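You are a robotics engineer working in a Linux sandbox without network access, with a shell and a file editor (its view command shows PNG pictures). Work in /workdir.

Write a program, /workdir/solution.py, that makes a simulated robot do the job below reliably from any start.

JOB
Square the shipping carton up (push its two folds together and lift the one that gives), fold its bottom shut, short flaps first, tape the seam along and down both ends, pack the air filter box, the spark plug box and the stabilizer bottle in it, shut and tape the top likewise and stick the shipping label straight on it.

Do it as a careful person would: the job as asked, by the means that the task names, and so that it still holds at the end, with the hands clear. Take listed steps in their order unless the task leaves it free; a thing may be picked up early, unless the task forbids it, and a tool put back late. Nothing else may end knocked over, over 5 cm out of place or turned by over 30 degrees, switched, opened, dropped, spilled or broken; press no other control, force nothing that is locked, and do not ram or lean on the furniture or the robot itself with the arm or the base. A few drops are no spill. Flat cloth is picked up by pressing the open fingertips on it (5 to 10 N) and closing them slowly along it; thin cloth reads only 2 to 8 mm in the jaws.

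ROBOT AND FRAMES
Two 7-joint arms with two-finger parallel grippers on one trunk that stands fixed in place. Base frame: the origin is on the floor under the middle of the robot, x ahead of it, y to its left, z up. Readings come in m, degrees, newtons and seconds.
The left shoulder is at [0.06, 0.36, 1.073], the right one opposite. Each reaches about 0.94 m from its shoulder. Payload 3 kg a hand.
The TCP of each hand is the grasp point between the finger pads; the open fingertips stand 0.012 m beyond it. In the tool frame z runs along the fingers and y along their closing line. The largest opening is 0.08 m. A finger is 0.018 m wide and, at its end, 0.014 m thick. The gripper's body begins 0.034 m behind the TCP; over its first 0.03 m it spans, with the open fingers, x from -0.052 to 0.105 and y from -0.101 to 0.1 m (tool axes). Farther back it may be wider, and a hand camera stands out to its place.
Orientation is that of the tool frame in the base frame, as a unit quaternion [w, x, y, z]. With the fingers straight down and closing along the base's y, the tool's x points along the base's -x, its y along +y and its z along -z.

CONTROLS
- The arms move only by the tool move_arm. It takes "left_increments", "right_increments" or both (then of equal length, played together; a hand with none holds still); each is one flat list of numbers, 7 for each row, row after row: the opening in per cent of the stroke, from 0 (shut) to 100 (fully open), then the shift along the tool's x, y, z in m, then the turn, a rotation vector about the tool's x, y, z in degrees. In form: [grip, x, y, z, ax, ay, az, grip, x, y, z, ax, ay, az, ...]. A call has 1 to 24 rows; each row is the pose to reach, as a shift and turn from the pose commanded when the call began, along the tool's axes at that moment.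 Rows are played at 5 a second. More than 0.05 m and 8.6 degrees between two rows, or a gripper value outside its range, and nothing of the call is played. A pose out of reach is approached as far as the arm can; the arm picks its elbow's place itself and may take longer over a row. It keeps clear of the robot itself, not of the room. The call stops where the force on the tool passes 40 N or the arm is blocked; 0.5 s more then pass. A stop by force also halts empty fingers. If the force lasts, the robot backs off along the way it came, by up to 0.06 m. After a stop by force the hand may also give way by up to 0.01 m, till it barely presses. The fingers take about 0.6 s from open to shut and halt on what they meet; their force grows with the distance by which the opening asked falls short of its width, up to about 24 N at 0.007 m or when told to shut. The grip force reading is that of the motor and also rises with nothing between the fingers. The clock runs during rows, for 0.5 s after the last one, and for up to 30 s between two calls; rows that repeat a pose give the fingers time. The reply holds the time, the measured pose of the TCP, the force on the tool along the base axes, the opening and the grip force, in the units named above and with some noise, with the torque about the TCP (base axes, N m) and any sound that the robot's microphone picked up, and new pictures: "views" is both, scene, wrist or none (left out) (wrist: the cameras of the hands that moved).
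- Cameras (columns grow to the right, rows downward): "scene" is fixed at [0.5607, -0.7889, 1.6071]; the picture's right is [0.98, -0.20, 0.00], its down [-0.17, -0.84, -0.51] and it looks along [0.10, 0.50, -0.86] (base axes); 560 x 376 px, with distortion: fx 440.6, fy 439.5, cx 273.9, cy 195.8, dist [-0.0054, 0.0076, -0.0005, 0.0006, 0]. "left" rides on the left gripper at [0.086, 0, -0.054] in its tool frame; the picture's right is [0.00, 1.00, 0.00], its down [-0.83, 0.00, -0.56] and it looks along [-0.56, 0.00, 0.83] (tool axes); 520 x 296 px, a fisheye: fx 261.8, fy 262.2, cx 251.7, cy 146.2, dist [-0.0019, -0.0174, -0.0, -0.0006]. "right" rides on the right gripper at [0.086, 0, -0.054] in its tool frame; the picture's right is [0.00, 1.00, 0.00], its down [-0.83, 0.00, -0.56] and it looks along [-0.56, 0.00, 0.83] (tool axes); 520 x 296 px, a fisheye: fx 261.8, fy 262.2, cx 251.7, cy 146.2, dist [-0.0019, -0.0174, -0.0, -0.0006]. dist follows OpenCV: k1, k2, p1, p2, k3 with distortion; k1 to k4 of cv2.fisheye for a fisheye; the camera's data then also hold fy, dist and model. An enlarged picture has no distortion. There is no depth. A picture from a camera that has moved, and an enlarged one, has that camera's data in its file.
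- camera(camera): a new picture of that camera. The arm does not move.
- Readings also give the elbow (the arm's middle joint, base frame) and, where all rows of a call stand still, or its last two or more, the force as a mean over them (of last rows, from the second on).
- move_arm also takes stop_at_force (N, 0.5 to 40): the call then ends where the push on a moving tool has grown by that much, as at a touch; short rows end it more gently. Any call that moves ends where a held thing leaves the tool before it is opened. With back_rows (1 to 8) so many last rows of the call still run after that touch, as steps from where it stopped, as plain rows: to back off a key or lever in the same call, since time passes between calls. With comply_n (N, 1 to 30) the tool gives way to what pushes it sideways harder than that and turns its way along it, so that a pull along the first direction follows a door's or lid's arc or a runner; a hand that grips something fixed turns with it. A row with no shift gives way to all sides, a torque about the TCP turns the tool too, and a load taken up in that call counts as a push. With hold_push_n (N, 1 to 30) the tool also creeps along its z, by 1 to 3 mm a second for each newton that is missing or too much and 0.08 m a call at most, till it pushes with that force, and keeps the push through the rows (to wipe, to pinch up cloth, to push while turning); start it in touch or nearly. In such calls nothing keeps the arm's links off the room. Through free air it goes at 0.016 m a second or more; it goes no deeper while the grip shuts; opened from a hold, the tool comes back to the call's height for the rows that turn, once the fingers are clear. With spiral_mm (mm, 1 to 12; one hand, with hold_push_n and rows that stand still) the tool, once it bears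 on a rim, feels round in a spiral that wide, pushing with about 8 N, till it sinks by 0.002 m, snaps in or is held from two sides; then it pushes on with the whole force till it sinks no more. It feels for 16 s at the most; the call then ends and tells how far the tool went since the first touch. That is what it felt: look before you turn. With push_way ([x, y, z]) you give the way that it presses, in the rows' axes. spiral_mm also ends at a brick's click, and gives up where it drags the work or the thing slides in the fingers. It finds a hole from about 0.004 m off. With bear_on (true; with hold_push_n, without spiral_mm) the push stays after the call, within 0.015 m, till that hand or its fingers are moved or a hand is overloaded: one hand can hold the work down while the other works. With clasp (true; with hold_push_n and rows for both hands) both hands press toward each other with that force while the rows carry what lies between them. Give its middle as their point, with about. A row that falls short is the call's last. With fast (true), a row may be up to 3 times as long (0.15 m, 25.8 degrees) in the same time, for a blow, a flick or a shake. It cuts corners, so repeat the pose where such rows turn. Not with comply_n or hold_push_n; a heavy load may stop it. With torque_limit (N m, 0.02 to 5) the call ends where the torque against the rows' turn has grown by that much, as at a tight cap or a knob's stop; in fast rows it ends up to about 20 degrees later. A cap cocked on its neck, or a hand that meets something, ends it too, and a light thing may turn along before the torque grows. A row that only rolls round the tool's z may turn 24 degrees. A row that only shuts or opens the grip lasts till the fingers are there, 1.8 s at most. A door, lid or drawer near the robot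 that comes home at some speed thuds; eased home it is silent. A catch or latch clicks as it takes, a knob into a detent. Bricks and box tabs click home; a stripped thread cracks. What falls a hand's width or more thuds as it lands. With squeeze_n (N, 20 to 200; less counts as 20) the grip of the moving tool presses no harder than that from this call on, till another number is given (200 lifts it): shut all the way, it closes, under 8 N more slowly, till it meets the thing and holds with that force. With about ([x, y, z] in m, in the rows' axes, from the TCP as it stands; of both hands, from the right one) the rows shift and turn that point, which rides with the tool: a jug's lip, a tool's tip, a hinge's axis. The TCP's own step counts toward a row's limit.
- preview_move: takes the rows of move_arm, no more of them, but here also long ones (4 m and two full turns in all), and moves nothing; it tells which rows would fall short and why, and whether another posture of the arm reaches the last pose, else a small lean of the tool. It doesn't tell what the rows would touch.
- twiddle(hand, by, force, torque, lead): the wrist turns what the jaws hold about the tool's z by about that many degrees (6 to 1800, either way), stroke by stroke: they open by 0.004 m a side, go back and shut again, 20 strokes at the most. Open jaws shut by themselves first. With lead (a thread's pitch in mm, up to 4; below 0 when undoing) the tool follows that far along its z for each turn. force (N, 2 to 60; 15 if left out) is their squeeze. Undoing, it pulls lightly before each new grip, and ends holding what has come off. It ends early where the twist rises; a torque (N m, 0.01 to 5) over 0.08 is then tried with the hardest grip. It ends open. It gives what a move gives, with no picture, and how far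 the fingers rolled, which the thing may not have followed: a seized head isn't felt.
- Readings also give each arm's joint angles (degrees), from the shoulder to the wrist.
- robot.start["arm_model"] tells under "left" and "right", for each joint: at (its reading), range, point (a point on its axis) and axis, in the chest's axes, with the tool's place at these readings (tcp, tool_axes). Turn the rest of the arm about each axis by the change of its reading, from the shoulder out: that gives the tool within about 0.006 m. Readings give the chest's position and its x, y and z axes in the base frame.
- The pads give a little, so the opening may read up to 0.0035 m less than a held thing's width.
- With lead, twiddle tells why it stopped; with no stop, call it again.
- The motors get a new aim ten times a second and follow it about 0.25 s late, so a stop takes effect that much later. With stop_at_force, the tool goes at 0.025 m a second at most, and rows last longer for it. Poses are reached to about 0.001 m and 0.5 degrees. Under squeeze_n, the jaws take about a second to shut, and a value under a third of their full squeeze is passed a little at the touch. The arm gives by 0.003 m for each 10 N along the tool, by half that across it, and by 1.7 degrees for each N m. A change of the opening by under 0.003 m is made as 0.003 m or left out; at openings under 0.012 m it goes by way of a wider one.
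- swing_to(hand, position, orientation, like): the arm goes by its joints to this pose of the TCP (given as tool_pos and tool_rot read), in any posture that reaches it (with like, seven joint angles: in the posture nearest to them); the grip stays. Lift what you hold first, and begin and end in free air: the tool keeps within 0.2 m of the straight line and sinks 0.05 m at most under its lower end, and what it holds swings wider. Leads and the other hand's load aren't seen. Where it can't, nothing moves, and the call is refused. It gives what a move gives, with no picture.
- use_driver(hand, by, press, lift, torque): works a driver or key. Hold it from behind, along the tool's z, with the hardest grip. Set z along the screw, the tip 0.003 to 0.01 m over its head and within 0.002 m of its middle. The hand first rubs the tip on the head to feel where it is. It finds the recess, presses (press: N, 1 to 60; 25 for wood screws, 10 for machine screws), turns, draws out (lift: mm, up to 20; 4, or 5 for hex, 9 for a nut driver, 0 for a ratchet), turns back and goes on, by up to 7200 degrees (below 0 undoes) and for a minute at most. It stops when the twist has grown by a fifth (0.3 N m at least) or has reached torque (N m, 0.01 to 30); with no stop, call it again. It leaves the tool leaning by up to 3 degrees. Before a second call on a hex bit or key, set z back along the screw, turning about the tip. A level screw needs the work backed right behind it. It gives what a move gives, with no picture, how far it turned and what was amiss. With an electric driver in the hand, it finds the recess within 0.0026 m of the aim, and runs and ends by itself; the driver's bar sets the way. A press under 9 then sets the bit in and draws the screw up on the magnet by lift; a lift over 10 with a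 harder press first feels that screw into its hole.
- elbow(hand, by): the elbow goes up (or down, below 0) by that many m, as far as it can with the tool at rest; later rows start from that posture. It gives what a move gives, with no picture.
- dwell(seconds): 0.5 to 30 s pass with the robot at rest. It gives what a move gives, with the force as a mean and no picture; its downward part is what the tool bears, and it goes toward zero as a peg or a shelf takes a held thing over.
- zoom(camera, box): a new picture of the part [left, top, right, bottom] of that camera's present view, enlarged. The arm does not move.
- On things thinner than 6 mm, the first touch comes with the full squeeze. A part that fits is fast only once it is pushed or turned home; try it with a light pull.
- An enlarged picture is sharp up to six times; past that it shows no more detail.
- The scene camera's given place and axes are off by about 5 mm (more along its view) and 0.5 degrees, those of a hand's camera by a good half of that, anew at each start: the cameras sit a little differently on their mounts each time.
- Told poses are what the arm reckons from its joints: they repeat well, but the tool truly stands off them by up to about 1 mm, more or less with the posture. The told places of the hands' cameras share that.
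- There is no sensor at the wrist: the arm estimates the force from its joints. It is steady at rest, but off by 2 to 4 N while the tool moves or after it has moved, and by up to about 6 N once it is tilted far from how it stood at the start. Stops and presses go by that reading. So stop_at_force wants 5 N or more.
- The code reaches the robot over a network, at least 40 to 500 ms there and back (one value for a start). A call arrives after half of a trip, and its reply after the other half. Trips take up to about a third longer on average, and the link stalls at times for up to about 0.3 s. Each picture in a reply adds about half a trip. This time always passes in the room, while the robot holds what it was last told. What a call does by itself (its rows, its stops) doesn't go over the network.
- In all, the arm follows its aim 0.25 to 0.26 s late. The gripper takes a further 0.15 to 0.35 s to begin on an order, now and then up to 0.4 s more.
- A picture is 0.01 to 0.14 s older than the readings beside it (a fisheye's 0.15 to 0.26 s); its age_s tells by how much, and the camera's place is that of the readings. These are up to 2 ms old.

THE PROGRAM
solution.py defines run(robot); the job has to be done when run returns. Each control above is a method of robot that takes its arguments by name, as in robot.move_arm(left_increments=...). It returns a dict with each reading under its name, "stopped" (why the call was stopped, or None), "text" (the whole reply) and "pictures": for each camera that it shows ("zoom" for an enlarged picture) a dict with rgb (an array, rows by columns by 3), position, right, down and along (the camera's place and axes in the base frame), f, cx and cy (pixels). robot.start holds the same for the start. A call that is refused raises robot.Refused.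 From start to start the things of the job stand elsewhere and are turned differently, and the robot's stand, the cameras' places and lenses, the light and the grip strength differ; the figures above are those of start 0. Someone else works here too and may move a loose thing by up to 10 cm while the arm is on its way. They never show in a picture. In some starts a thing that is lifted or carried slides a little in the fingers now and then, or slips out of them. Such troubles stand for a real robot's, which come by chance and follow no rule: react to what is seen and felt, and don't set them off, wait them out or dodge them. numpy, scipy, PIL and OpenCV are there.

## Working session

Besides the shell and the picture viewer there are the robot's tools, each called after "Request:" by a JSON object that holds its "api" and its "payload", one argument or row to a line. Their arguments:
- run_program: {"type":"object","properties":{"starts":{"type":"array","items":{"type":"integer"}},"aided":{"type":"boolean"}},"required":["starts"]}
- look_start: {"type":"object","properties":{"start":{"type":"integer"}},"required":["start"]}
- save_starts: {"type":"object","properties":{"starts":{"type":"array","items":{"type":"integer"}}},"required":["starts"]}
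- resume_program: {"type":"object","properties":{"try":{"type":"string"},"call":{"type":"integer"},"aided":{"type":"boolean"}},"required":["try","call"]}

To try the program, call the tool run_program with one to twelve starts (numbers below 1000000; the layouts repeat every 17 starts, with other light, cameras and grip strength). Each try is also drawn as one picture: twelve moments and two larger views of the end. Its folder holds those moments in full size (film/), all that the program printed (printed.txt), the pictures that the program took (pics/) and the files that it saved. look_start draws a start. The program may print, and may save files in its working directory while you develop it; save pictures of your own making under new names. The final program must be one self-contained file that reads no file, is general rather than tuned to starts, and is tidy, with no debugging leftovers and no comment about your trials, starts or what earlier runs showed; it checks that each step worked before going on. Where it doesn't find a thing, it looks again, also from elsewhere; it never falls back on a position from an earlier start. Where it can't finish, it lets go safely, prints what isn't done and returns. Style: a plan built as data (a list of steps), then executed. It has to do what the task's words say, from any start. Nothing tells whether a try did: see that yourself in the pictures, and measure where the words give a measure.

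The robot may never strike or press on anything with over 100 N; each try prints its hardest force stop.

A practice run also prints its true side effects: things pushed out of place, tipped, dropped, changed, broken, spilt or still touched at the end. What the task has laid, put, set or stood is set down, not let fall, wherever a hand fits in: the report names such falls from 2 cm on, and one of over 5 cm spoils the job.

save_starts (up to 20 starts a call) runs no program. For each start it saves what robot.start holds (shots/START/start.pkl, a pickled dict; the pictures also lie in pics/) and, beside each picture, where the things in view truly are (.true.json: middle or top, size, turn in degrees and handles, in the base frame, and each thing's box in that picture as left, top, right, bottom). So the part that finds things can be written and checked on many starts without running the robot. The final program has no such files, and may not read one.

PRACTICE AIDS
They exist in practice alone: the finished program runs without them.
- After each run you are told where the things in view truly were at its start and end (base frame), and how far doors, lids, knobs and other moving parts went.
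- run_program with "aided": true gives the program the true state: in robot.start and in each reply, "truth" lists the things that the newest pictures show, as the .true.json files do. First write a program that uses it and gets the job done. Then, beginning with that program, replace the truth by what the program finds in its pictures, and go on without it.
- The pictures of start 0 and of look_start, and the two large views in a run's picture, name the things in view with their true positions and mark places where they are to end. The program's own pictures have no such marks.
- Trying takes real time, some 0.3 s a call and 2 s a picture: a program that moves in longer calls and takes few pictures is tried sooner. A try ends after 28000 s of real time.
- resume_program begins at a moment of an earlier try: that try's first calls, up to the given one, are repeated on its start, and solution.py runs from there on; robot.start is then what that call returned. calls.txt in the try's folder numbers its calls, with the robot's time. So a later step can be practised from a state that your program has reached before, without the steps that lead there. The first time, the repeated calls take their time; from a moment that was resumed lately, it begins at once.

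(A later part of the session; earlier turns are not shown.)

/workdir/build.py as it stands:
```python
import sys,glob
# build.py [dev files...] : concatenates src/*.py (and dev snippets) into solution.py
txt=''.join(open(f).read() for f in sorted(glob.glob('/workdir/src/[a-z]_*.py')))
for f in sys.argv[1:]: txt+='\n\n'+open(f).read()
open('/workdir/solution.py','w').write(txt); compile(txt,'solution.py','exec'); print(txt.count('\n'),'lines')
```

View /workdir/runs/109_start85/film.png

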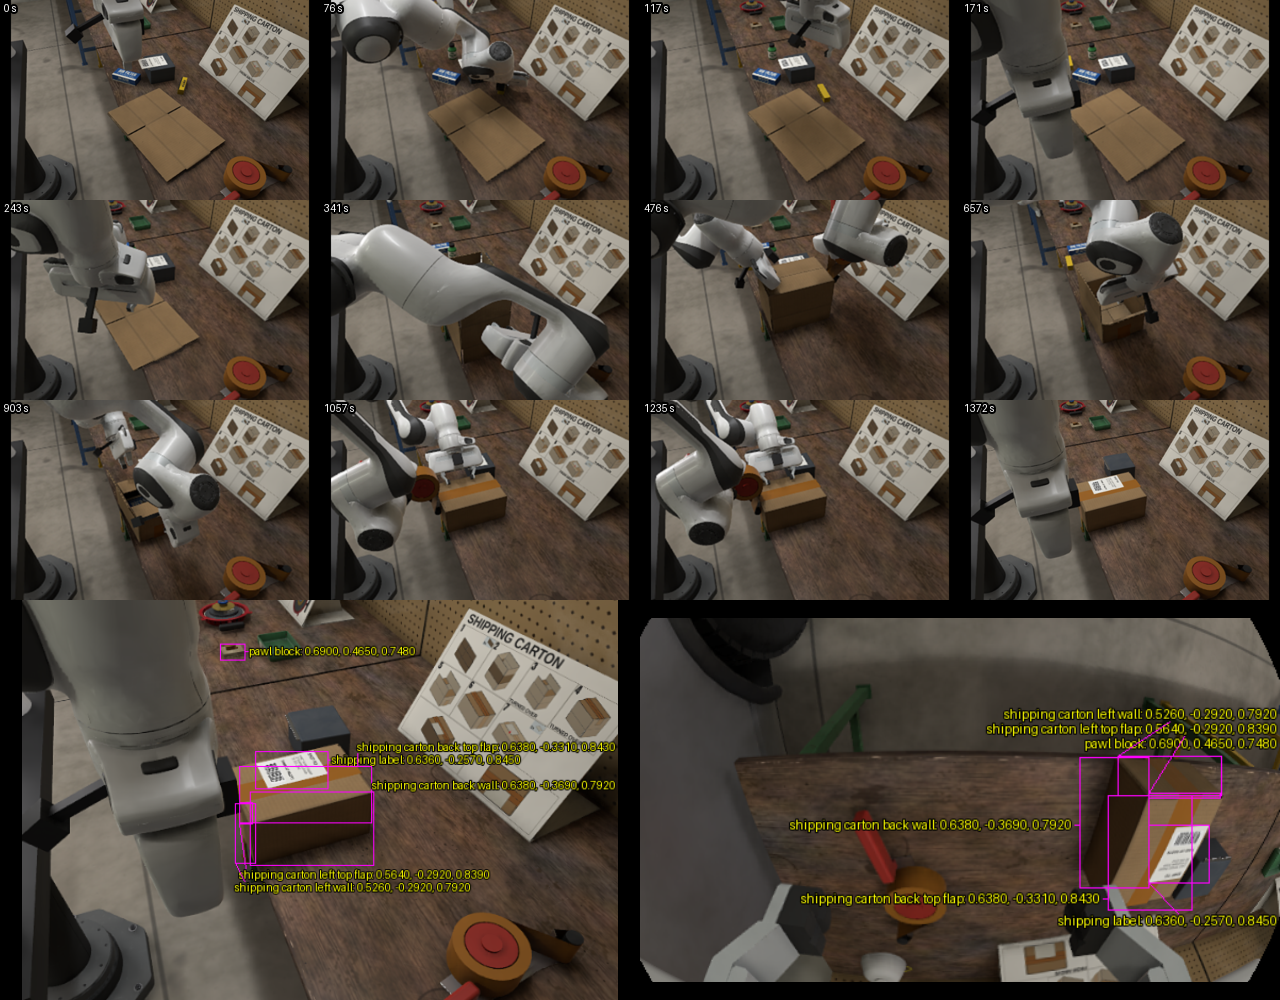

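```bash
cd /workdir && cat src/k_job.py
```

```text
# ---------------------------------------------------------------- taking hold of things

# The hand's pose in the frame of the thing, with the opening to come with; the width between the jaws;
# and whether the thing can be packed with this grasp.
Grasp = namedtuple("Grasp", "pose width packs", defaults=[False])
# How to move a good: the hand, its grasp, the good at its new place, and the points that all this takes up.
Relay = namedtuple("Relay", "hand grasp place room")
GENTLE, FIRM = 20, 200


def grasps(thing):
    """The ways to take a good from above, the best first."""
    thing = thing.levelled()
    body, top = thing.body(), thing.skin()[:, 2].max()
    flat = [k for k in range(3) if abs(body.R[2, k]) < 0.5]
    if body.round and flat == [0, 1]:
        lines = [(heading(turn), 0.025, top, 0) for turn in range(0, 180, 20)]
    else:
        lines = [(body.R[:, k], 2 * body.half[j], top - 0.012 if body.round else top + 0.002, body.half[k] - 0.018)
                 for k, j in (flat, flat[::-1]) if body.half[j] < 0.035 and not (body.round and j == 2)]
    ways = itertools.product((0, 14, -14), (0, 0.9, -0.9), (PACKING_LEAN, 0, -16, 32, 45), (0.024, 0.012), lines, (1, -1))
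    return [Grasp(relative(thing.pose, Pose(at_height(body.c, z - abs(roll) * 0.0001) + share * slack * line,
                                            rot(line, roll) @ aim(-blend(Z, -sign * line, lean), sign * line),
                                            grip_for(width + spare))),
                  width, lean == PACKING_LEAN and not share and not roll and top < TABLE + 0.085)
            for roll, share, lean, spare, (line, width, z, slack), sign in ways if slack > 0 or not (share or roll)]


def seen_gun_grasp(view, hand_pose):
    """How the hand holds the gun, which may have slid or turned in the jaws, by where a picture shows its roller."""
    def underside(grasp):
        gun = compose(hand_pose, inverse(grasp))
        return block(gun.p + gun.R @ (ROLLER + 0.003 * X), gun.R, 0.0043, 0.002, TAPE / 2)

    candidates = [Pose(GUN_GRASP.p - slide * X, rot(Y, turn) @ GUN_GRASP.R, 0)
                  for slide in np.arange(-0.015, 0.0155, 0.0015) for turn in np.arange(-8, 8.1, 0.5)]
    contrast, best = max((view.stands_out(underside(grasp), orange)[0], i) for i, grasp in enumerate(candidates))
    require(contrast > 0.35, "the tape gun has turned in the jaws")
    return candidates[best]


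def seen_slide(view, hand_pose, name, grasp):
    """How far a picture shows a good to have slid along the tool's x and z, and the grasp that makes."""
    def slid(v):
        return compose(Pose(v[0] * X + v[1] * Z, rot(Y, v[2])), inverse(grasp.pose))

    def held(v):
        return Thing(name, *compose(hand_pose, slid(v))[:2])

    slides = [fit([view], lambda v: held(v).solids(), [along, 0, turn], [0.008, 0.003, 10], 0.004)
              for along in np.arange(-0.06, 0.061, 0.006) for turn in (0, -25, 25)]
    best = max(slides, key=lambda v: held(v).likeness([view]) - 0.004 * abs(v[2]) - min(15 * abs(v[0]), 0.15))
    return np.hypot(*best[:2]), grasp._replace(pose=gripping(inverse(slid(best)), grasp.pose.grip))


def elbow_room(thing, grasp):
    """The points that the hand takes up as it comes down to a grasp."""
    points = placed(hand_shape(grasp.pose.grip), compose(thing.pose, grasp.pose))
    return np.vstack([points, points + 0.04 * Z])


# ---------------------------------------------------------------- the job

class Packer:
    """Carries out the steps of the plan."""

    def __init__(self, robot):
        self.rig = Rig(robot)
        self.bench = Bench(self.rig)
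        self.places, self.held, self.guesses = {}, {}, ()
        self.flat, self.open_carton, self.label, self.fixed = None, None, None, np.inf
        self.gun_home, self.gun_place, self.unbroken, self.passes = None, None, None, 0
        first_packing = next(i for i, step in enumerate(PLAN) if step.action is Packer.pack)
        self.sweeps = {step: None for step in PLAN[:first_packing + 1] if step.strokes}

    def work(self, plan):
        for i, step in enumerate(plan):
            if not self.accomplish(step):
                with contextlib.suppress(Trouble):
                    self.recover()
                print("Not done:", "; ".join(step.goal for step in plan[i:]))
                return
        print("Done.")

    def accomplish(self, step):
        """Whether a step could be done, at the first attempt or a later one."""
        for attempt in range(ATTEMPTS):
            try:
                if attempt:
                    self.recover()
                step.action(self, step)
            except Exception as trouble:
                print(f"Trouble with '{step.goal}': {trouble}")
            else:
                if step.action is not Packer.pack:
                    self.sweeps.pop(step, None)
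                self.guesses = ()
                return True
        return False

    def survey(self, _):
        self.bench.survey()
        arm, self.flat = self.rig.arms["right"], self.bench.carton
        gun = self.gun_home = self.bench.things[GUN]
        while arm.stretch(*compose(gun.pose, Pose(GUN_GRASP.p, GUN_GRASP.R[:, 2]))[:2]) > STRETCH - 0.01:
            gun = gun.moved(*0.01 * unit((arm.shoulder - gun.c)[:2]), 0)
        self.gun_place = gun

    def choose_places(self):
        """Choose where the carton is to stand for each step, unless the feeder is where it was; the gun has to be in its place."""
        self.bring_gun(self.gun_place)
        fixed = self.bench.things[FEEDER].skin()
        if np.abs(fixed - self.fixed).max() < 0.02:
            return
        steps = [step for step in PLAN if step.strokes]
        carton, self.fixed, self.open_carton = self.flat, fixed, None
        for i, step in enumerate(steps):
            if step.strokes is carrying:
                last = next((j for j in range(i + 1, len(steps)) if steps[j].strokes is carrying), len(steps))
                self.places[step] = Station(self.bench, carton, steps[i:last + 1]).best_place()
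            to = self.outcome(step, carton)
            if step in self.sweeps:
                self.sweeps[step] = sweep(step.strokes(carton, to), carton, to)
            if step.action is Packer.pack:
                self.open_carton = to
            carton = to

    def arrange(self, _):
        """Put the goods by, out of the carton's way and within reach, until they are packed."""
        self.choose_places()
        for name in GOODS:
            if not self.later_grasp(self.bench.things[name], HANDS, GOODS, 0.003):
                self.move_good(name)
        for name in self.near(np.vstack(list(self.sweeps.values())), 0.018):
            self.move_good(name)

    def outcome(self, step, carton):
        """How the carton should be after a step."""
        return carton.posed(self.places[step].c, self.places[step].M) if step in self.places else step.after(carton)

    # ---- loose things

    def has_room(self, hand, thing, grasp, boxes, spare=0.0):
        pose, points = compose(thing.pose, grasp.pose), elbow_room(thing, grasp)
        return (self.rig.arms[hand].stretch(pose.p, pose.R[:, 2]) < STRETCH - 0.005 - spare
                and points[:, 2].min() > TABLE + 0.004 and clearance(points, boxes) > 0.005 + spare)

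    def reaches(self, hand, thing, grasp, boxes, spare=0.0):
        pose = compose(thing.pose, grasp.pose)
        return self.rig.best_ease(hand, [shifted(pose, 0.07 * Z), pose], boxes) > 9 + 500 * spare

    def later_grasp(self, thing, hands, absent=(), spare=0.0):
        """A grasp for when the carton stands open: the right hand's to pack a good, or the left's to hand it over."""
        if thing.is_propped() or thing.is_under(self.open_carton):
            return None
        boxes = self.bench.solids(thing.name, *absent) + self.open_carton.bulk()
        return next((grasp for hand in hands[::-1] for grasp in grasps(thing) if (grasp.packs or hand == "left")
                     and all(test(hand, thing, grasp, boxes, spare) for test in (self.has_room, self.reaches))), None)

    def free_places(self, thing, others):
        """The places on the table that have room for a good, the handiest first."""
        thing, front, shoulder = thing.levelled(), self.bench.front, self.rig.arms["right"].shoulder
        places = [thing.moved(x - thing.c[0], y - thing.c[1], turn)
                  for x in np.arange(front + 0.03, 0.89, 0.025) for y in np.arange(-0.5, 0.23, 0.025)
                  for turn in ((0, 45, -45, 90, -90) if thing.name != BOTTLE else (0, 90, -90))]
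        places.sort(key=lambda place: np.linalg.norm(place.c - thing.c) + angle_between(place.M, thing.M) / 900
                    + 4 * max(np.linalg.norm((place.c - shoulder)[:2]) - 0.76, 0))
        return (place for place in places if place.rim()[:, 0].min() > front + 0.01
                and clearance(place.rim(), others) > 0.03 and not place.is_under(self.bench.carton))

    def relay(self, name, hands, keep_clear, *absent):
        """How to move a good to a free place from which one of the hands can take it later, if there is any."""
        thing, others = self.bench.things[name], self.bench.solids(name, *absent)
        boxes = others + self.bench.carton.bulk()
        ways = [(hand, grasp) for grasp in grasps(thing) for hand in HANDS if self.has_room(hand, thing, grasp, boxes)]
        ways.sort(key=lambda way: not self.has_room(way[0], thing, way[1], boxes, 0.007))
        reached = functools.cache(lambda i: self.reaches(ways[i][0], thing, ways[i][1], boxes))
        for place in self.free_places(thing, others) if any(map(reached, range(len(ways)))) else ():
            if clearance(keep_clear, place.solids()) > 0.025 and (later := self.later_grasp(place, hands, absent, 0.008)):
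                for i, (hand, grasp) in enumerate(ways):
                    if self.has_room(hand, place, grasp, boxes) and reached(i) and self.reaches(hand, place, grasp, boxes):
                        return Relay(hand, grasp, place, np.vstack([place.rim(), elbow_room(thing, grasp),
                                                                    elbow_room(place, grasp), elbow_room(place, later)]))
        return None

    def move_good(self, name, hands=HANDS, wanted=(), staying=()):
        """Move a good out of the way and off the wanted points; where others hem it in, move those first."""
        keep_clear, staying = np.vstack([*self.sweeps.values(), *wanted]), (name, *staying)
        loose = [good for good in GOODS if good not in staying]
        choices = [(hands, ()), (hands, loose)] if wanted or len(hands) == 1 else [(HANDS[1:], ()), (hands, ()), (hands, loose)]
        drag = functools.partial(self.drag, staying=staying)
        for remedy in self.bench.seek, drag, drag, None:
            if relay := next(filter(None, (self.relay(name, hands, keep_clear, *absent) for hands, absent in choices)), None):
                break
            require(remedy, f"the {name} cannot be moved")
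            remedy(name)
        for good in self.near(relay.room, 0.005, *staying):
            self.move_good(good, HANDS, (*wanted, relay.room), staying)
        self.take(relay.hand, name, relay.grasp)
        self.put(relay.hand, shifted(compose(relay.place.pose, relay.grasp.pose), 0.0005 * Z))
        self.bench.review([self.bench.view(relay.hand)])

    def free_way(self, name, paths, hands=HANDS[::-1], absent=()):
        """The first of some paths to a thing that a hand can follow clear of the others, with that hand; or None."""
        boxes = self.bench.obstacles(name, *absent)
        for path in paths:
            able = [hand for hand in hands if all(self.rig.arms[hand].stretch(pose.p, pose.R[:, 2]) < STRETCH for pose in path)]
            if able and clearance([placed(hand_shape(pose.grip), pose) for pose in densify(path, 0.02)], boxes) > 0.007:
                for hand in able:
                    if self.rig.best_ease(hand, path, boxes) > 6:
                        return hand, path
        return None

    def can_slide(self, thing, to, absent=()):
        """Whether a thing can slide to a place on the table without coming nearer to others than it has to."""
        boxes, points = self.bench.obstacles(thing.name, *absent), (thing.rim() - thing.c) @ thing.M
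        return to.c[0] > self.bench.front + 0.03 and (
            clearance([placed(points, pose) for pose in densify([thing.pose, to.pose], 0.02)], boxes)
            > min(clearance(thing.rim(), boxes), 0.008) - 0.003)

    def shove(self, way, thing, to):
        """Move a thing to about a place by a path of the fingertips, and look where it ends."""
        hand, path = way
        self.bench.go(hand, path[0], path)
        self.bench.doubted.add(thing.name)
        self.rig.move(**{hand: path[1:-2]}, step=0.005, hold=2)
        self.rig.move(**{hand: path[-2:]}, step=0.008)
        self.bench.things[thing.name] = to
        self.bench.review()

    def way_to_drag(self, thing, toward, absent):
        """How to draw a thing to a freer place, if there is any way."""
        name, boxes = thing.name, self.bench.obstacles(thing.name, *absent)

        def cost(to):
            hemmed_in = name in GOODS and not any(
                self.has_room(hand, to, grasp, boxes, 0.01) for grasp in grasps(to) for hand in HANDS)
            return hemmed_in + 0.3 * np.linalg.norm((to.c - toward)[:2]) - min(clearance(to.rim(), boxes), 0.09)

        places = [thing.moved(*length * heading(turn)[:2], 0) for length in (0.05, 0.1, 0.15) for turn in range(0, 360, 30)]
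        places = sorted((to for to in places if self.can_slide(thing, to, absent)), key=cost)
        presses = (press for press in touches(thing) if self.free_way(name, [drawing(press, 0)[:-2]], absent=absent))
        return self.free_way(name, (drawing(press, to.c - thing.c)
                                    for to, press in itertools.product(places, itertools.islice(presses, 16))), absent=absent)

    def drag(self, name, toward=SHARED, staying=()):
        """Draw a thing that cannot be grasped where it lies to a freer place; where goods hem it in, move those first."""
        thing, loose = self.bench.things[name], [good for good in GOODS if good not in staying]
        way = self.way_to_drag(thing, toward, ()) or self.way_to_drag(thing, toward, loose)
        require(way, f"there is no room to get at the {name}")
        shift = way[1][-2].p - way[1][-3].p
        room = np.vstack(hands_sweep([Stroke(way[1])]) + [thing.rim() + on * shift for on in np.linspace(0.3, 1, 6)])
        for good in self.near(room, 0.004, name, *staying):
            self.move_good(good, HANDS, [room], staying)
        self.shove(way, thing, thing.moved(*shift[:2], 0))

    def near(self, points, margin, *without):
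        """The goods that lie near some points."""
        things = self.bench.things
        return (name for name in GOODS
                if name in things and name not in without and clearance(points, things[name].solids()) < margin)
< truncated lines 264-397 >
...stop in stopovers if clearance(sweep(carrying(carton, stop), stop, stop), fixed) > 0.008
                     and self.can_carry(carton, stop) and self.can_carry(stop, to)), [to])

    def handle(self, step):
        """Carry the carton, or work on it where it stands."""
        bench = self.bench
        if step.done(bench.carton, self.outcome(step, bench.carton)):
            return
        self.get_ready(step)
        goal = self.outcome(step, bench.carton)
        for to in self.stops(goal) if step.strokes is carrying else [goal]:
            carton, strokes = bench.carton, step.strokes(bench.carton, to)
            self.make_room(sweep(strokes, carton, to), 0.006)
            self.guesses = to, carton
            self.perform(strokes)
            bench.look(to, carton)
            require(step.done(bench.carton, to), f"could not {step.goal}")

    # ---- taping

    def feel(self, pose, way, force, by_ear=False):
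        """Move the right hand on from a pose in small steps till it pushes so hard, or the tape is heard to take.

        Gives how far it went and how hard it pushes.
        """
        rig, gone = self.rig, 0.0
        rig.move(right=pose, step=0.006, hold=3)
        idle = rig.force("right")
        while (push := (idle - rig.force("right")) @ way) < force and not (by_ear and "rip" in rig.heard):
            require(gone < 0.033, "the tape gun does not meet the carton")
            gone += 0.003 if push < 1.5 else 0.0015
            rig.move(right=shifted(pose, gone * way), hold=3)
        return gone, push

    def run_tape(self, carton):
        """With the gun in the right hand: up the far wall, along the seam, down the near wall, and cut.

        True if the tape was heard to run on both walls and not to break before the cut.
        """
        rig, grasp = self.rig, GUN_GRASP

        def gun(along, height, tilt):
            return compose(rolling(carton, along, height, tilt), grasp)

        self.perform(straddling(carton))
        carton = self.bench.carton = carton.folded(LONG, 90)
        rig.travel("right", gun(-0.14, 0.03, -10), self.bench.obstacles(), path_of("right", taping(carton, carton)))
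        grasp = seen_gun_grasp(self.bench.view("left"), rig.pose("right"))
        rig.move(right=[gun(-0.14, 0.03, -10), gun(-0.14, -0.054, -10)], turn=4)
        rig.listen()
        wall = -0.127 + self.feel(gun(-0.131, -0.054, -10), -carton.a, 7, by_ear=True)[0]
        rig.move(right=[gun(wall, -0.054, -10), gun(wall, -0.022, -10)], step=0.004)
        sounds = [rig.listen()]
        rig.move(right=[gun(wall, 0.004, -10), gun(wall + 0.004, 0.015, -10)], step=0.004, hold=0)
        gone, push = self.feel(gun(-0.098, 0.016, -10), -Z, 8)
        grasp = shifted(grasp, (gone - 0.00036 * push - 0.006) * X)
        rig.move(right=compose(pressing(carton, 0, -10, 11), grasp), step=0.005)
        over, straddle = holding_down(carton, -0.02), rig.told["left"]
        rig.move(left=[shifted(straddle, 0.03 * Z), gripping(shifted(straddle, 0.04 * Z + 0.07 * carton.n), 100),
                       shifted(over, 0.04 * Z + 0.06 * carton.n), over])
        rig.move(left=holding_down(carton, 0.014), step=0.005)
        rig.move(right=[compose(pressing(carton, *at), grasp) for at in ((0.06, -10, 11), (0.1, -15, 10), (0.107, -15, 8))]
                 + [gun(0.118, 0.01, -25), gun(0.129, 0.006, -45), gun(0.131, -0.014, -60)], step=0.006, turn=3)
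        wall = 0.133 - self.feel(gun(0.133, -0.028, -60), carton.a, 5.5)[0]
        sounds.append(rig.listen())
        rig.move(right=gun(wall, -0.046, -60), step=0.004)
        sounds.append(rig.listen())
        for tilt in (-48, -42, -38, -34):
            rig.move(right=gun(wall, -0.046, tilt), step=0.004, turn=3, hold=2)
            if "snap" in rig.listen():
                break
        rig.move(right=[gun(0.15, -0.032, -45), gun(0.15, 0.05, -45)])
        rig.move(left=[over, shifted(over, 0.06 * Z + 0.06 * carton.n)])
        return all("rip" in sound and "snap" not in sound for sound in sounds)

    def take_gun(self, pose, *how):
        self.take("right", GUN, Grasp(relative(self.bench.things[GUN].pose, pose), HANDLE), *how)

    def slide_gun(self, gun, to):
        """Whether the gun could be slid to a place, or a part of the way, by the end of its handle."""
        shift, turn = (to.c - gun.c)[:2], bearing((to.M @ gun.M.T)[:, 0])
        for stage in (gun.moved(*on * shift, turning * turn) for on, turning in ((1, 1), (1, 0.5), (1, 0), (0, 0.5))):
            if not is_at(stage, gun, 2) and self.can_slide(gun, stage) and (way := self.free_way(GUN, (
                    [by_the_tail(pose, lean, side) for pose in densify([gun.pose, stage.pose])]
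                    for side, lean in TAIL_GRASPS), ["right"])):
                self.take_gun(way[1][0], 0, FIRM, way[1])
                self.rig.move(right=[gripping(pose, 0) for pose in way[1]], step=0.01, turn=4)
                self.put("right", way[1][-1], 0)
                return True
        return False

    def topple_gun(self, gun):
        """Whether the gun could be pushed over, if there is room so that its right side comes up."""
        for way in unit(at_height(gun.M[:, 2], 0)) * [[-1], [1]]:
            to = gun.moved(*0.09 * way[:2], 0)
            if self.can_slide(gun, to) and (push := self.free_way(GUN, (
                    toppling(gun, way, lean, heading(turn)) for lean in (15, -15, 35) for turn in range(0, 360, 45)))):
                self.shove(push, gun, to)
                return True
        return False

    def flip_gun(self, gun):
        """Whether the gun could be lifted by the end of its handle, so that it hangs, and laid down on its other side."""
        bench, rig = self.bench, self.rig
        places = [Thing(GUN, [x, y, self.gun_place.c[2]], level(yaw))
                  for yaw in (0, 45, -45, 90, -90, 135, -135) for x in (0.68, 0.75) for y in (-0.62, -0.7, -0.54)]
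        for side, lean in TAIL_GRASPS:
            pose = by_the_tail(gun.pose, lean, side)
            to = self.free_way(GUN, [[shifted(pose, 0.31 * Z), pose]], ["right"]) and next(
                (to for to in places if clearance(to.rim(), bench.obstacles(GUN)) > 0.04
                 and self.free_way(GUN, [laying_gun(to.pose, -side)], ["right"])), None)
            if to:
                self.take_gun(pose, 0.31, GENTLE)
                rig.load["right"], path = HANGING_GUN, laying_gun(to.pose, -side)
                bench.go("right", path[0], path)
                self.held["right"] = to, Grasp(relative(to.pose, path[-1]), HANDLE)
                rig.move(right=path, step=0.012, turn=3)
                self.put("right", gripping(path[-1], 70), 0)
                bench.review()
                return True
        return False

    def bring_gun(self, to):
        """See to it that the gun lies at a place, wherever and however it may have fallen."""
        for _ in range(8):
            gun = self.bench.things[GUN]
            if is_at(gun, to, 2):
                return
            up = gun.M[2, 2]
            if not (self.slide_gun(gun, to) if up > 0.5 else self.flip_gun(gun) if up < -0.5 else self.topple_gun(gun)):
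                self.drag(GUN, self.gun_place.c)
        raise Trouble("the tape gun is not in its place")

    def put_gun_back(self, _):
        self.bring_gun(self.gun_home)

    def tape(self, step):
        bench = self.bench
        if self.unbroken is None:
            self.get_ready(step)
            self.take_gun(compose(bench.things[GUN].pose, gripping(GUN_GRASP, 70)), 0.06, FIRM)
            self.guesses = bench.carton.folded(range(4), 90), bench.carton
            self.unbroken = self.run_tape(bench.carton)
            self.put("right", shifted(compose(self.gun_place.pose, gripping(GUN_GRASP, 70)), 0.001 * Z), 0.04)
        views = bench.look(bench.carton.folded(range(4), 90))
        taped, unbroken, self.unbroken, self.passes = is_taped(views, bench.carton), self.unbroken, None, self.passes + 1
        if not taped:
            bench.carton = bench.carton.folded(LONG, 45)
        require(taped and (unbroken or self.passes > 2), "the tape does not run from wall to wall")
        bench.carton, self.passes = step.after(bench.carton), 0

    # ---- the label

    def peel_label(self, step):
        """Pinch the label's free end with the left hand and draw it off the feeder."""
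        rig, bench = self.rig, self.bench
        bench.unwatched.discard(FEEDER)
        bench.seek(FEEDER)
        self.get_ready(step)
        near, pinch, shut, *away = peeling(bench.things[FEEDER])
        self.make_room(np.vstack([rig.outline("left", pose) for pose in (near, pinch)]), 0.006)
        bench.go("left", near, [pinch, *away, *laying(bench.carton)])
        require(not rig.move(left=pinch, step=0.005, stop_at_force=9), "the hand met something at the feeder")
        rig.move(left=shut, step=0.0015, hold=5, squeeze_n=FIRM)
        require(rig.gap("left") < 0.002, "the jaws hold more than the label")
        bench.unwatched.add(FEEDER)
        rig.move(left=away, step=0.007)

    def lay_label(self, step):
        rig, bench = self.rig, self.bench
        if FEEDER in bench.unwatched and rig.load["left"] is NOTHING and self.laid_label():
            return
        if rig.load["left"] is NOTHING:
            self.peel_label(step)
            rig.load["left"] = HANGING_LABEL
        self.perform(step.strokes(bench.carton, bench.carton))
        rig.load["left"] = NOTHING
        require(self.laid_label(), "the label is not on the carton")

    def laid_label(self):
        """The label on the carton's top, if it is seen there."""
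        views = self.bench.look(self.bench.carton)
        carton = self.bench.carton
        places = [label_place(carton) + along * carton.a - across * carton.n for along in (0, -0.05, 0.05) for across in (0, 0.05)]
        likeness, self.label = find(LABEL, views, places, carton.c[2] + OUTER[2])
        return likeness > LIKELY

    def press_label(self, _):
        """Press the label down bit by bit with both fingertips, and see that it lies straight."""
        rig, label = self.rig, self.label
        R = level(wrap(bearing(label.M[:, 0]), 180)) @ DOWN
        press = [Pose(label.c + along * R[:, 0] + (FINGERTIP[2] + up) * Z, R, 40)
                 for along in 0.017 * np.array([0, 1, 2, 3, -1, -2, -3]) for up in (0.007, -0.004, -0.004, -0.004, 0.007)]
        self.bench.go("right", shifted(press[0], 0.01 * Z), press)
        rig.move(right=press, step=0.006)
        require(self.laid_label() and abs(wrap(bearing(self.label.M[:, 0]) - self.bench.carton.yaw, 180)) < 8,
                "the label does not lie straight")

    def withdraw(self, _):
        for hand in HANDS:
            self.bench.park(hand)

    def back_off(self, hand):
        """Whether an empty hand could let go and draw back."""
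        rig, pose = self.rig, self.rig.told[hand]
        with contextlib.suppress(Trouble):
            if hand not in self.held and pose.p[2] < TABLE + 0.29:
                pose = gripping(pose, max(pose.grip, grip_for(rig.gap(hand) + 0.02)))
                rig.move(**{hand: pose}, hold=4)
                rig.move(**{hand: [backed(pose, 0.04), shifted(backed(pose, 0.04), 0.04 * Z)]}, step=0.01)
            return True
        return False

    def recover(self):
        """Get the hands clear after trouble, and look at the table again."""
        rig, bench = self.rig, self.bench
        if rig.load["left"] is HANGING_LABEL and 0.0001 < rig.gap("left") < 0.003:
            rig.settle("left")
            return
        for hand in HANDS:
            rig.settle(hand)
            if hand in self.held and (rig.load[hand] is NOTHING or rig.gap(hand) < self.held[hand][1].width - 0.008):
                self.drop_from_mind(hand)
            if hand not in self.held:
                rig.load[hand] = NOTHING
        for hand in [hand for hand in HANDS if not self.back_off(hand)]:
            self.back_off(hand)
        for hand in list(self.held):
            rig.move(**{hand: shifted(rig.told[hand], 0.08 * Z)}, step=0.01)
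            self.put_by(hand)
        for hand in HANDS:
            rig.unwind(hand)
        if bench.carton:
            bench.review()
            bench.look(bench.carton, *self.guesses)


# ---------------------------------------------------------------- the plan

# For the steps with the carton: their strokes, the carton after them, the test that they are done,
# and the strokes of an earlier step whose work has to hold.
Step = namedtuple("Step", "goal action strokes after done needs subject", defaults=[None] * 5)
LYING, ACROSS, ALONG, TOPPLED = frame(-Y, Z), level(-90), level(0), frame(-Z, -Y)


def is_at(carton, to, slack=1):
    return np.linalg.norm(carton.c - to.c) < 0.012 * slack and angle_between(carton.M, to.M) < 4 * slack


def carry(goal, stance, needs=None):
    return Step(goal, Packer.handle, carrying, lambda carton: carton.posed(carton.c, stance), is_at, needs)


def fold(goal, strokes, which, angle, least, most, needs=None):
    return Step(goal, Packer.handle, strokes, lambda carton: carton.folded(which, angle),
                lambda carton, _: all(least <= carton.flaps[k] <= most for k in which), needs)


def closing(end):
    return [fold(f"fold the short {end} flaps in", creasing_short, SHORT, 88, 83, 110),
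            carry(f"turn the carton to fold the long {end} flaps", ALONG),
            fold(f"fold the long {end} flaps over them", creasing_long, LONG, 45, 30, 100),
            Step(f"tape the {end} seam", Packer.tape, taping,
                 lambda carton: carton.folded(range(4), 90).reversed() if end == "bottom" else carton.folded(range(4), 90))]


PLAN = [
    Step("look the table over", Packer.survey),
    Step("clear a place to work", Packer.arrange),
    carry("lay the flat carton straight", LYING),
    Step("square the carton up", Packer.handle, squaring, squared,
         lambda carton, _: abs(carton.skew - 90) < 5 or carton.u[2] > 0.9),
    carry("stand it bottom up", ACROSS, squaring),
    *closing("bottom"),
    carry("tip it on one end", TOPPLED),
    carry("stand it on its bottom", ACROSS),
    fold("spread the short top flaps", spreading_short, SHORT, -43, -90, -25),
    carry("turn the carton for packing", ALONG),
    fold("spread the long top flaps", spreading_long, LONG, -47, -90, -36),
    *(Step(f"pack the {name}", Packer.pack, packing, lambda carton: carton, subject=name) for name in GOODS),
    fold("raise the long top flaps", raising_long, LONG, -15, -28, 8),
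    carry("turn the carton to fold the short top flaps", ACROSS),
    *closing("top"),
    Step("lay the label on the top", Packer.lay_label, labelling, lambda carton: carton),
    Step("press the label down", Packer.press_label),
    Step("put the tape gun back", Packer.put_gun_back),
    Step("take the hands away", Packer.withdraw)]
ATTEMPTS = 6


def run(robot):
    Packer(robot).work(PLAN)
```

```bash
cd /workdir && python3 - <<'E'
import cv2,numpy as np
ims=[]
for s in (83,75,76,77,78):
    im=cv2.imread(f'runs/109_start{s}/film.png')
    a=np.hstack([im[0:200,0:320],im[400:600,0:1280]])
    cv2.putText(a,str(s),(60,20),0,.7,(0,255,255),2); ims.append(a)
cv2.imwrite('v/f109.png',np.vstack(ims))
E
head -5 runs/109_start83/calls.txt; grep -n -i "stop" runs/109_start83/calls.txt | head; tail -60 runs/109_start83/calls.txt | cut -c1-200; grep -n "def peeling" -A22 src/h_moves.py
```

```text
1 3.4 s move_arm
2 5.6 s move_arm
3 5.7 s camera
4 9.4 s move_arm
5 9.6 s camera
417 1040.0 s move_arm
418 1043.3 s move_arm
419 1045.8 s swing_to
420 1046.0 s camera
421 1046.3 s camera
422 1051.7 s move_arm
423 1051.8 s camera
424 1054.9 s move_arm
425 1055.0 s camera
426 1059.2 s move_arm
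427 1059.3 s camera
428 1062.5 s move_arm
429 1062.6 s camera
430 1068.4 s move_arm
431 1073.0 s move_arm
432 1074.0 s move_arm
433 1077.1 s move_arm
434 1078.3 s move_arm
435 1080.2 s move_arm
436 1082.6 s move_arm
437 1084.2 s move_arm
438 1086.6 s move_arm
439 1090.8 s move_arm
440 1094.6 s move_arm
441 1095.6 s move_arm
442 1098.7 s move_arm
443 1098.8 s camera
444 1099.2 s camera
445 1102.5 s move_arm
446 1102.7 s camera
447 1105.8 s move_arm
448 1106.0 s camera
449 1111.8 s move_arm
450 1116.4 s move_arm
451 1119.4 s move_arm
452 1122.4 s move_arm
453 1127.4 s move_arm
454 1130.0 s move_arm
455 1135.4 s move_arm
456 1140.2 s move_arm
457 1142.6 s move_arm
458 1144.4 s move_arm
459 1146.2 s move_arm
460 1151.0 s move_arm
461 1153.0 s move_arm
462 1158.1 s move_arm
463 1162.2 s move_arm
464 1166.1 s move_arm
465 1166.2 s camera
466 1166.6 s camera
467 1171.1 s move_arm
468 1176.5 s move_arm
469 1182.0 s move_arm
470 1187.4 s move_arm
471 1190.9 s move_arm
472 1192.5 s move_arm
473 1192.6 s camera
474 1193.0 s camera
475 1198.5 s move_arm
476 1201.8 s move_arm
325:def peeling(feeder):
326-    """The left hand comes to the label's free end, rises with it as the jaws shut, and draws it off the feeder."""
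327-    ahead = feeder.M[:, 0]
328-    return [Pose(feeder.c - back * ahead + up * Z, aim(blend(ahead, -Z, 32), -feeder.M[:, 1]), grip)
329-            for back, up, grip in ((0.099, 0.008, 40), (0.047, 0.008, 40), (0.047, 0.0175, 0), (0.074, 0.059, 0), (0.149, 0.109, 0))]
330-
331-
332-def label_place(carton):
333-    return carton.c + OUTER[2] * Z + 0.036 * carton.n
334-
335-
336-def laying(carton):
337-    """The left hand lets the hanging label's far edge down on the top, and then the rest of it."""
338-    far = label_place(carton) + 0.054 * carton.a
339-    return [Pose(far - back * carton.a + height * Z, aim(blend(carton.a, -Z, pitch), -carton.n), 0)
340-            for back, height, pitch in ((0.077, 0.1, 32), (0.077, 0.07, 32), (0.088, 0.052, 34),
341-                                        (0.096, 0.036, 40), (0.097, 0.026, 46), (0.097, 0.022, 46))]
342-
343-
344-def labelling(carton, _):
345-    """The left hand lays the label; the right one holds its far end down while the left finger comes off the glue."""
346-    def holding(along, height, lean):
347-        return edge_at(label_place(carton) + along * carton.a + height * Z, aim(-blend(Z, carton.a, lean), carton.a), 30)
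```

View /workdir/v/f109.png

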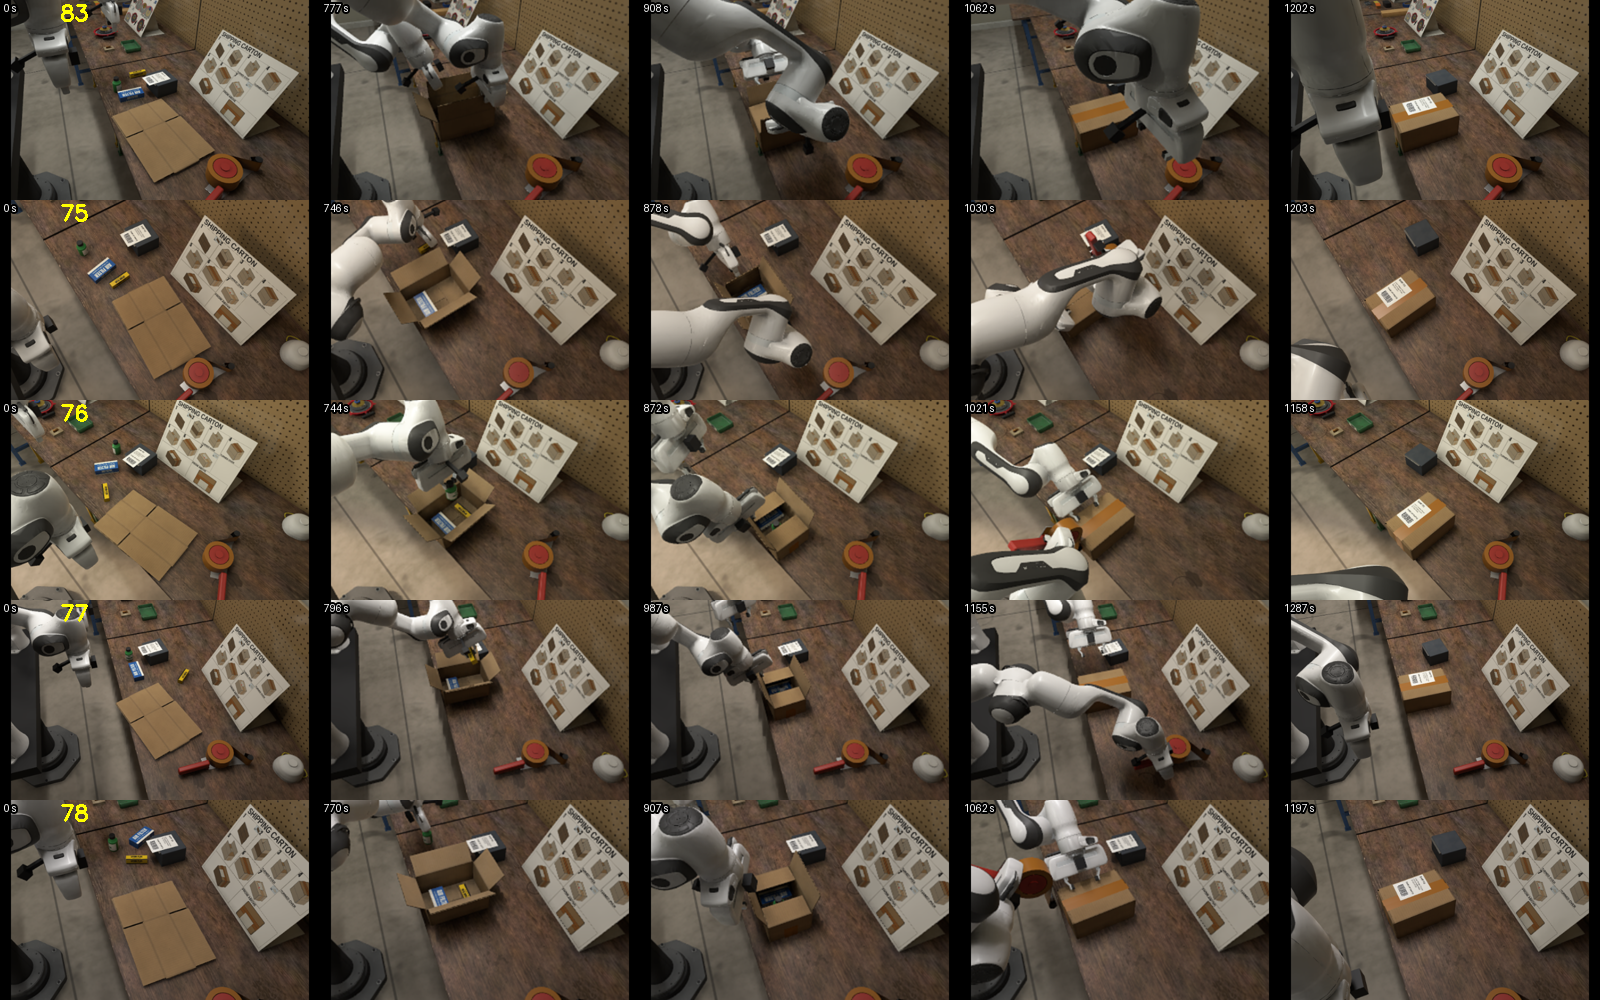

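```bash
cd /workdir && grep -n "FEEDER" src/[a-j]*.py | cut -c1-220; sed -n '/^class Rig/,$p' src/c_arm.py | head -150; grep -n "def densify" -A22 src/a_base.py; grep -n "FINGERTIP\b" src/c_arm.py | head -4; grep -n "def fingers" -A10 src/c_arm.py
```

```text
src/g_things.py:8:GUN, FEEDER, LABEL, LEAFLET = "tape gun", "label feeder", "shipping label", "leaflet"
src/g_things.py:41:    FEEDER: Kind([block(0 * X, UPRIGHT, 0.057, 0.038, 0.0006), block([0.029, 0, -0.038], UPRIGHT, 0.053, 0.058, 0.037)],
src/i_places.py:65:            self.reserved = lowest(np.vstack(hands_sweep([Stroke(peeling(bench.things[FEEDER]))])))
src/j_bench.py:85:        for name in (FEEDER, GUN, *GOODS):
src/j_bench.py:103:        if thorough and likeness < LIKELY + 0.15 and name != FEEDER:
class Rig:
    """The robot, moved by poses in the base frame."""

    def __init__(self, robot):
        self.robot = robot
        self.reading = dict(robot.start)
        self.arms = {hand: Arm(robot.start, hand) for hand in HANDS}
        self.told = {hand: self.pose(hand)._replace(grip=grip_for(self.gap(hand))) for hand in HANDS}
        self.load = dict.fromkeys(HANDS, NOTHING)
        self.heard = ""

    def call(self, control, **arguments):
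        try:
            reply = getattr(self.robot, control)(**arguments)
        except self.robot.Refused as refusal:
            raise Trouble(f"{control} was refused: {refusal}") from None
        self.reading.update(reply)
        self.heard += "".join(line for line in reply["text"].splitlines() if line.startswith("heard"))
        return reply

    def listen(self):
        """What was heard since the last time of asking."""
        heard, self.heard = self.heard, ""
        return heard

    def pose(self, hand):
        w, x, y, z = self.reading[hand + "_tool_rot"]
        return Pose(np.array(self.reading[hand + "_tool_pos"]), Rotation.from_quat([x, y, z, w]).as_matrix())

    def force(self, hand):
        return np.array(self.reading[hand + "_ft_force"])

    def gap(self, hand):
        return self.reading[hand + "_finger_gap"]

    def joints(self, hand):
        return np.array(self.reading[hand + "_joint angles"], float)

    def miss(self, hand):
        """How far the tool stands from where it was told to, in m and in degrees."""
        told, pose = self.told[hand], self.pose(hand)
        return np.linalg.norm(pose.p - told.p), angle_between(pose.R, told.R)

    def settle(self, hand):
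        self.told[hand] = self.pose(hand)._replace(grip=self.told[hand].grip)

    def dwell(self, seconds):
        self.call("dwell", seconds=seconds)

    def play(self, rows, **options):
        """Play rows of poses; True where a touch that was asked for ended them."""
        count = len(next(iter(rows.values())))
        size = -(-count // -(-count // 24))
        for first in range(0, count, size):
            arguments = {}
            for hand, poses in rows.items():
                p, R, _ = self.told[hand]
                arguments[hand + "_increments"] = [
                    float(v) for row in poses[first:first + size]
                    for v in (row.grip, *R.T @ (row.p - p), *np.degrees(to_vector(R.T @ row.R)))]
            stopped = self.call("move_arm", views="none", **arguments, **options)["stopped"]
            short = []
            for hand, poses in rows.items():
                self.told[hand] = poses[first:first + size][-1]
                distance, angle = self.miss(hand)
                if stopped or distance > 0.03 or angle > 8:
                    self.settle(hand)
                    short.append(hand)
                if stopped and f"{hand} hand): the held thing left" in stopped:
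                    self.load[hand] = NOTHING
            if stopped and "stop_at_force" in options:
                return True
            require(not short, f"the {' and '.join(short)} arm stopped short ({stopped or 'out of reach'})")
        return False

    def move(self, left=None, right=None, step=0.018, turn=8, hold=1, **options):
        """Move one hand or both in step through waypoints, at so many m and degrees a row."""
        paths = {hand: [path] if isinstance(path, Pose) else list(path)
                 for hand, path in zip(HANDS, (left, right)) if path is not None}
        rows = {hand: [self.told[hand]] for hand in paths}
        for i in range(max(map(len, paths.values()))):
            goals = {hand: path[min(i, len(path) - 1)] for hand, path in paths.items()}
            count = max(between(rows[hand][-1], goal, step, turn) for hand, goal in goals.items())
            for hand, goal in goals.items():
                last = rows[hand][-1]
                rows[hand] += interpolate(last, goal if goal.grip is not None else gripping(goal, last.grip), count)
        return self.play({hand: r[1:] + r[-1:] * hold for hand, r in rows.items()}, **options)

    def set_grip(self, hand, grip, **options):
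        self.move(**{hand: gripping(self.told[hand], grip)}, hold=5, **options)

    def outline(self, hand, pose):
        return placed(np.vstack([hand_shape(pose.grip), self.load[hand]]), pose)

    def other_hand(self, hand):
        """Boxes round the other hand and its wrist."""
        p, R, _ = self.told[OTHER[hand]]
        return [Box(p - 0.06 * R[:, 2], R, np.array([0.05, 0.12, 0.09])),
                Box(p - 0.07 * R[:, 2] + 0.06 * R[:, 0], R, np.array([0.07, 0.035, 0.05])),
                Box(p - 0.22 * R[:, 2], R, np.array([0.08, 0.08, 0.08]))]

    def ease(self, hand, poses, q, boxes):
        """Degrees of room that the arm keeps along poses; negative if it cannot follow them."""
        arm = self.arms[hand]
        postures = arm.follow(poses, q)
        if postures is None:
            return -1
        links = np.vstack([arm.links(q) for q in postures[::2]])
        if min(clearance(links, boxes), links[:, 2].min() - TABLE) < 0.055:
            return -1
        return min(arm.room(q) for q in postures[len(postures) // 8:])

    def best_ease(self, hand, path, boxes=()):
        """The room that the arm keeps along a path if it starts in its best posture for it."""
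        return max((self.ease(hand, densify(path, 0.06, 20), q, boxes) for q in self.arms[hand].postures(path[0])),
                   default=-1)

    def ease_from_above(self, hand, path, boxes=()):
        """The same, if the hand has to come down to the path first."""
        return self.best_ease(hand, [path[0]._replace(p=at_height(path[0].p, max(path[0].p[2], 1.0))), *path], boxes)

    def routes(self, hand, goal, boxes):
        """Free ways to a goal, up, across and down: the lowest for either sense of twist."""
        here = self.told[hand]
        boxes = boxes + self.other_hand(hand)
        ends = min(clearance(self.outline(hand, gripping(pose, goal.grip)), boxes) for pose in (here, goal))
        floor = TABLE + (0.085 if np.linalg.norm((goal.p - here.p)[:2]) > 0.05 else 0.01)
        for long_way in (False, True):
            for z in np.arange(min(here.p[2], goal.p[2]), 1.22, 0.03):
                a, b = (Pose(at_height(pose.p, max(z, pose.p[2])), pose.R, goal.grip) for pose in (here, goal))
                across = glide(a, b, long_way)
                points = np.vstack([self.outline(hand, pose) for pose in [a] + across])
                if clearance(points, boxes) > min(0.025, ends - 0.002) and points[:, 2].min() > floor:
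                    yield [gripping(a, here.grip)] + across + [goal]
                    break

    def travel(self, hand, goal, boxes, then=()):
        """Go to a goal clear of the boxes, in a posture in which the arm can go on through `then`."""
        goal = goal if goal.grip is not None else gripping(goal, self.told[hand].grip)
        after = densify([goal, *then])
        outline = self.outline(hand, goal)
        require(min(clearance(outline, boxes), outline[:, 2].min() - TABLE) > 0,
                f"there is no room for the {hand} hand at {np.round(goal.p, 2)}")
        routes = list(self.routes(hand, goal, boxes))
        best, room = None, 0
        for route in routes:
            ease = self.ease(hand, densify([self.told[hand]] + route) + after, self.joints(hand), boxes)
            if ease > room + 4 * (best is not None):
                best, room = route, ease
            if room > 12:
103:FINGERTIP = np.array([0.009, 0, 0.0123])
126:def fingers(grip):
127-    finger = FINGER + half_gap(grip) * Y
128-    return np.vstack([finger, finger * [1, -1, 1]])
129-
130-
131-def placed(points, pose):
132-    return points @ pose.R.T + pose.p
133-
134-
135-def hand_shape(grip):
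136-    return np.vstack([HOUSING, fingers(grip)])
```

```bash
cd /workdir && cat mk.py; ls dev runs | head -150 | tr '\n' ' '; ls /tmp/exp.py
```

```text
# mk.py [from RUN STEP] [to STEP] [extra.py ...] : dev build
import sys,glob,pickle,base64,zlib,subprocess
a=sys.argv[1:]; o=''
if a[:1]==['from']:
    d=glob.glob(f'/workdir/runs/{a[1]}*')[0]; raw=open(f'{d}/state{int(a[2]):02d}.pkl','rb').read()
    o+=f"STATE={base64.b64encode(zlib.compress(raw))!r}\n"; print('try',d.split('/')[-1],'call',pickle.loads(raw)['n']); a=a[3:]
if a[:1]==['to']: o+=f'STOP_AT={a[1]}\n'; a=a[2:]
open('/tmp/_st.py','w').write(o); subprocess.run(['python3','build.py','dev/shim.py','/tmp/_st.py',*a])
dev: __pycache__ dbg.py drop.py easetest.py ends.py evl.py geo.py gunset.py kin.py lay.py layouts.pkl lg.sh lib.py mc.py mont.py off.py ops.py ortho.py per.py planlib.py plantest.py proof.py rec.py recs.py rv.py scan.py shim.py sub.py tails.py tb.sh tr.sh wall.py walls.py  runs: 002_start0 003_start16 004_start16 005_start16 006_start16 007_start16 008_start14 009_start14 010_start14 011_start14 012_start16 013_start16 014_start16 015_start16 016_start16 017_start14 018_start14 019_start14 020_start14 021_start14 022_start14 023_start14 024_start14 025_start14 026_start14 027_start14 028_start14 029_start14 030_start14 031_start16 032_start14 033_start14 034_start14 035_start14 036_start14 037_start14 038_start14 039_start14 040_start14 041_start14 042_start14 043_start14 044_start14 045_start14 046_start14 047_start14 048_start14 049_start14 050_start14 051_start14 052_start14 053_start14 054_start14 055_start14 056_start14 057_start14 058_start14 059_start14 060_start14 061_start14 062_start14 063_start14 064_start14 065_start14 066_start14 067_start14 068_start0 068_start1 068_start2 068_start3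 068_start4 068_start5 068_start6 068_start7 068_start8 069_start0 069_start13 069_start4 069_start8 070_start14 071_start14 072_start14 073_start14 074_start0 074_start10 074_start4 074_start9 075_start0 075_start10 075_start4 075_start9 076_start9 077_start0 078_start10 079_start10 080_start0 081_start0 082_start1 082_start11 082_start2 082_start3 082_start5 082_start6 082_start7 082_start8 083_start0 084_start10 084_start12 084_start13 084_start14 084_start15 084_start16 084_start5 084_start8 /tmp/exp.py
```

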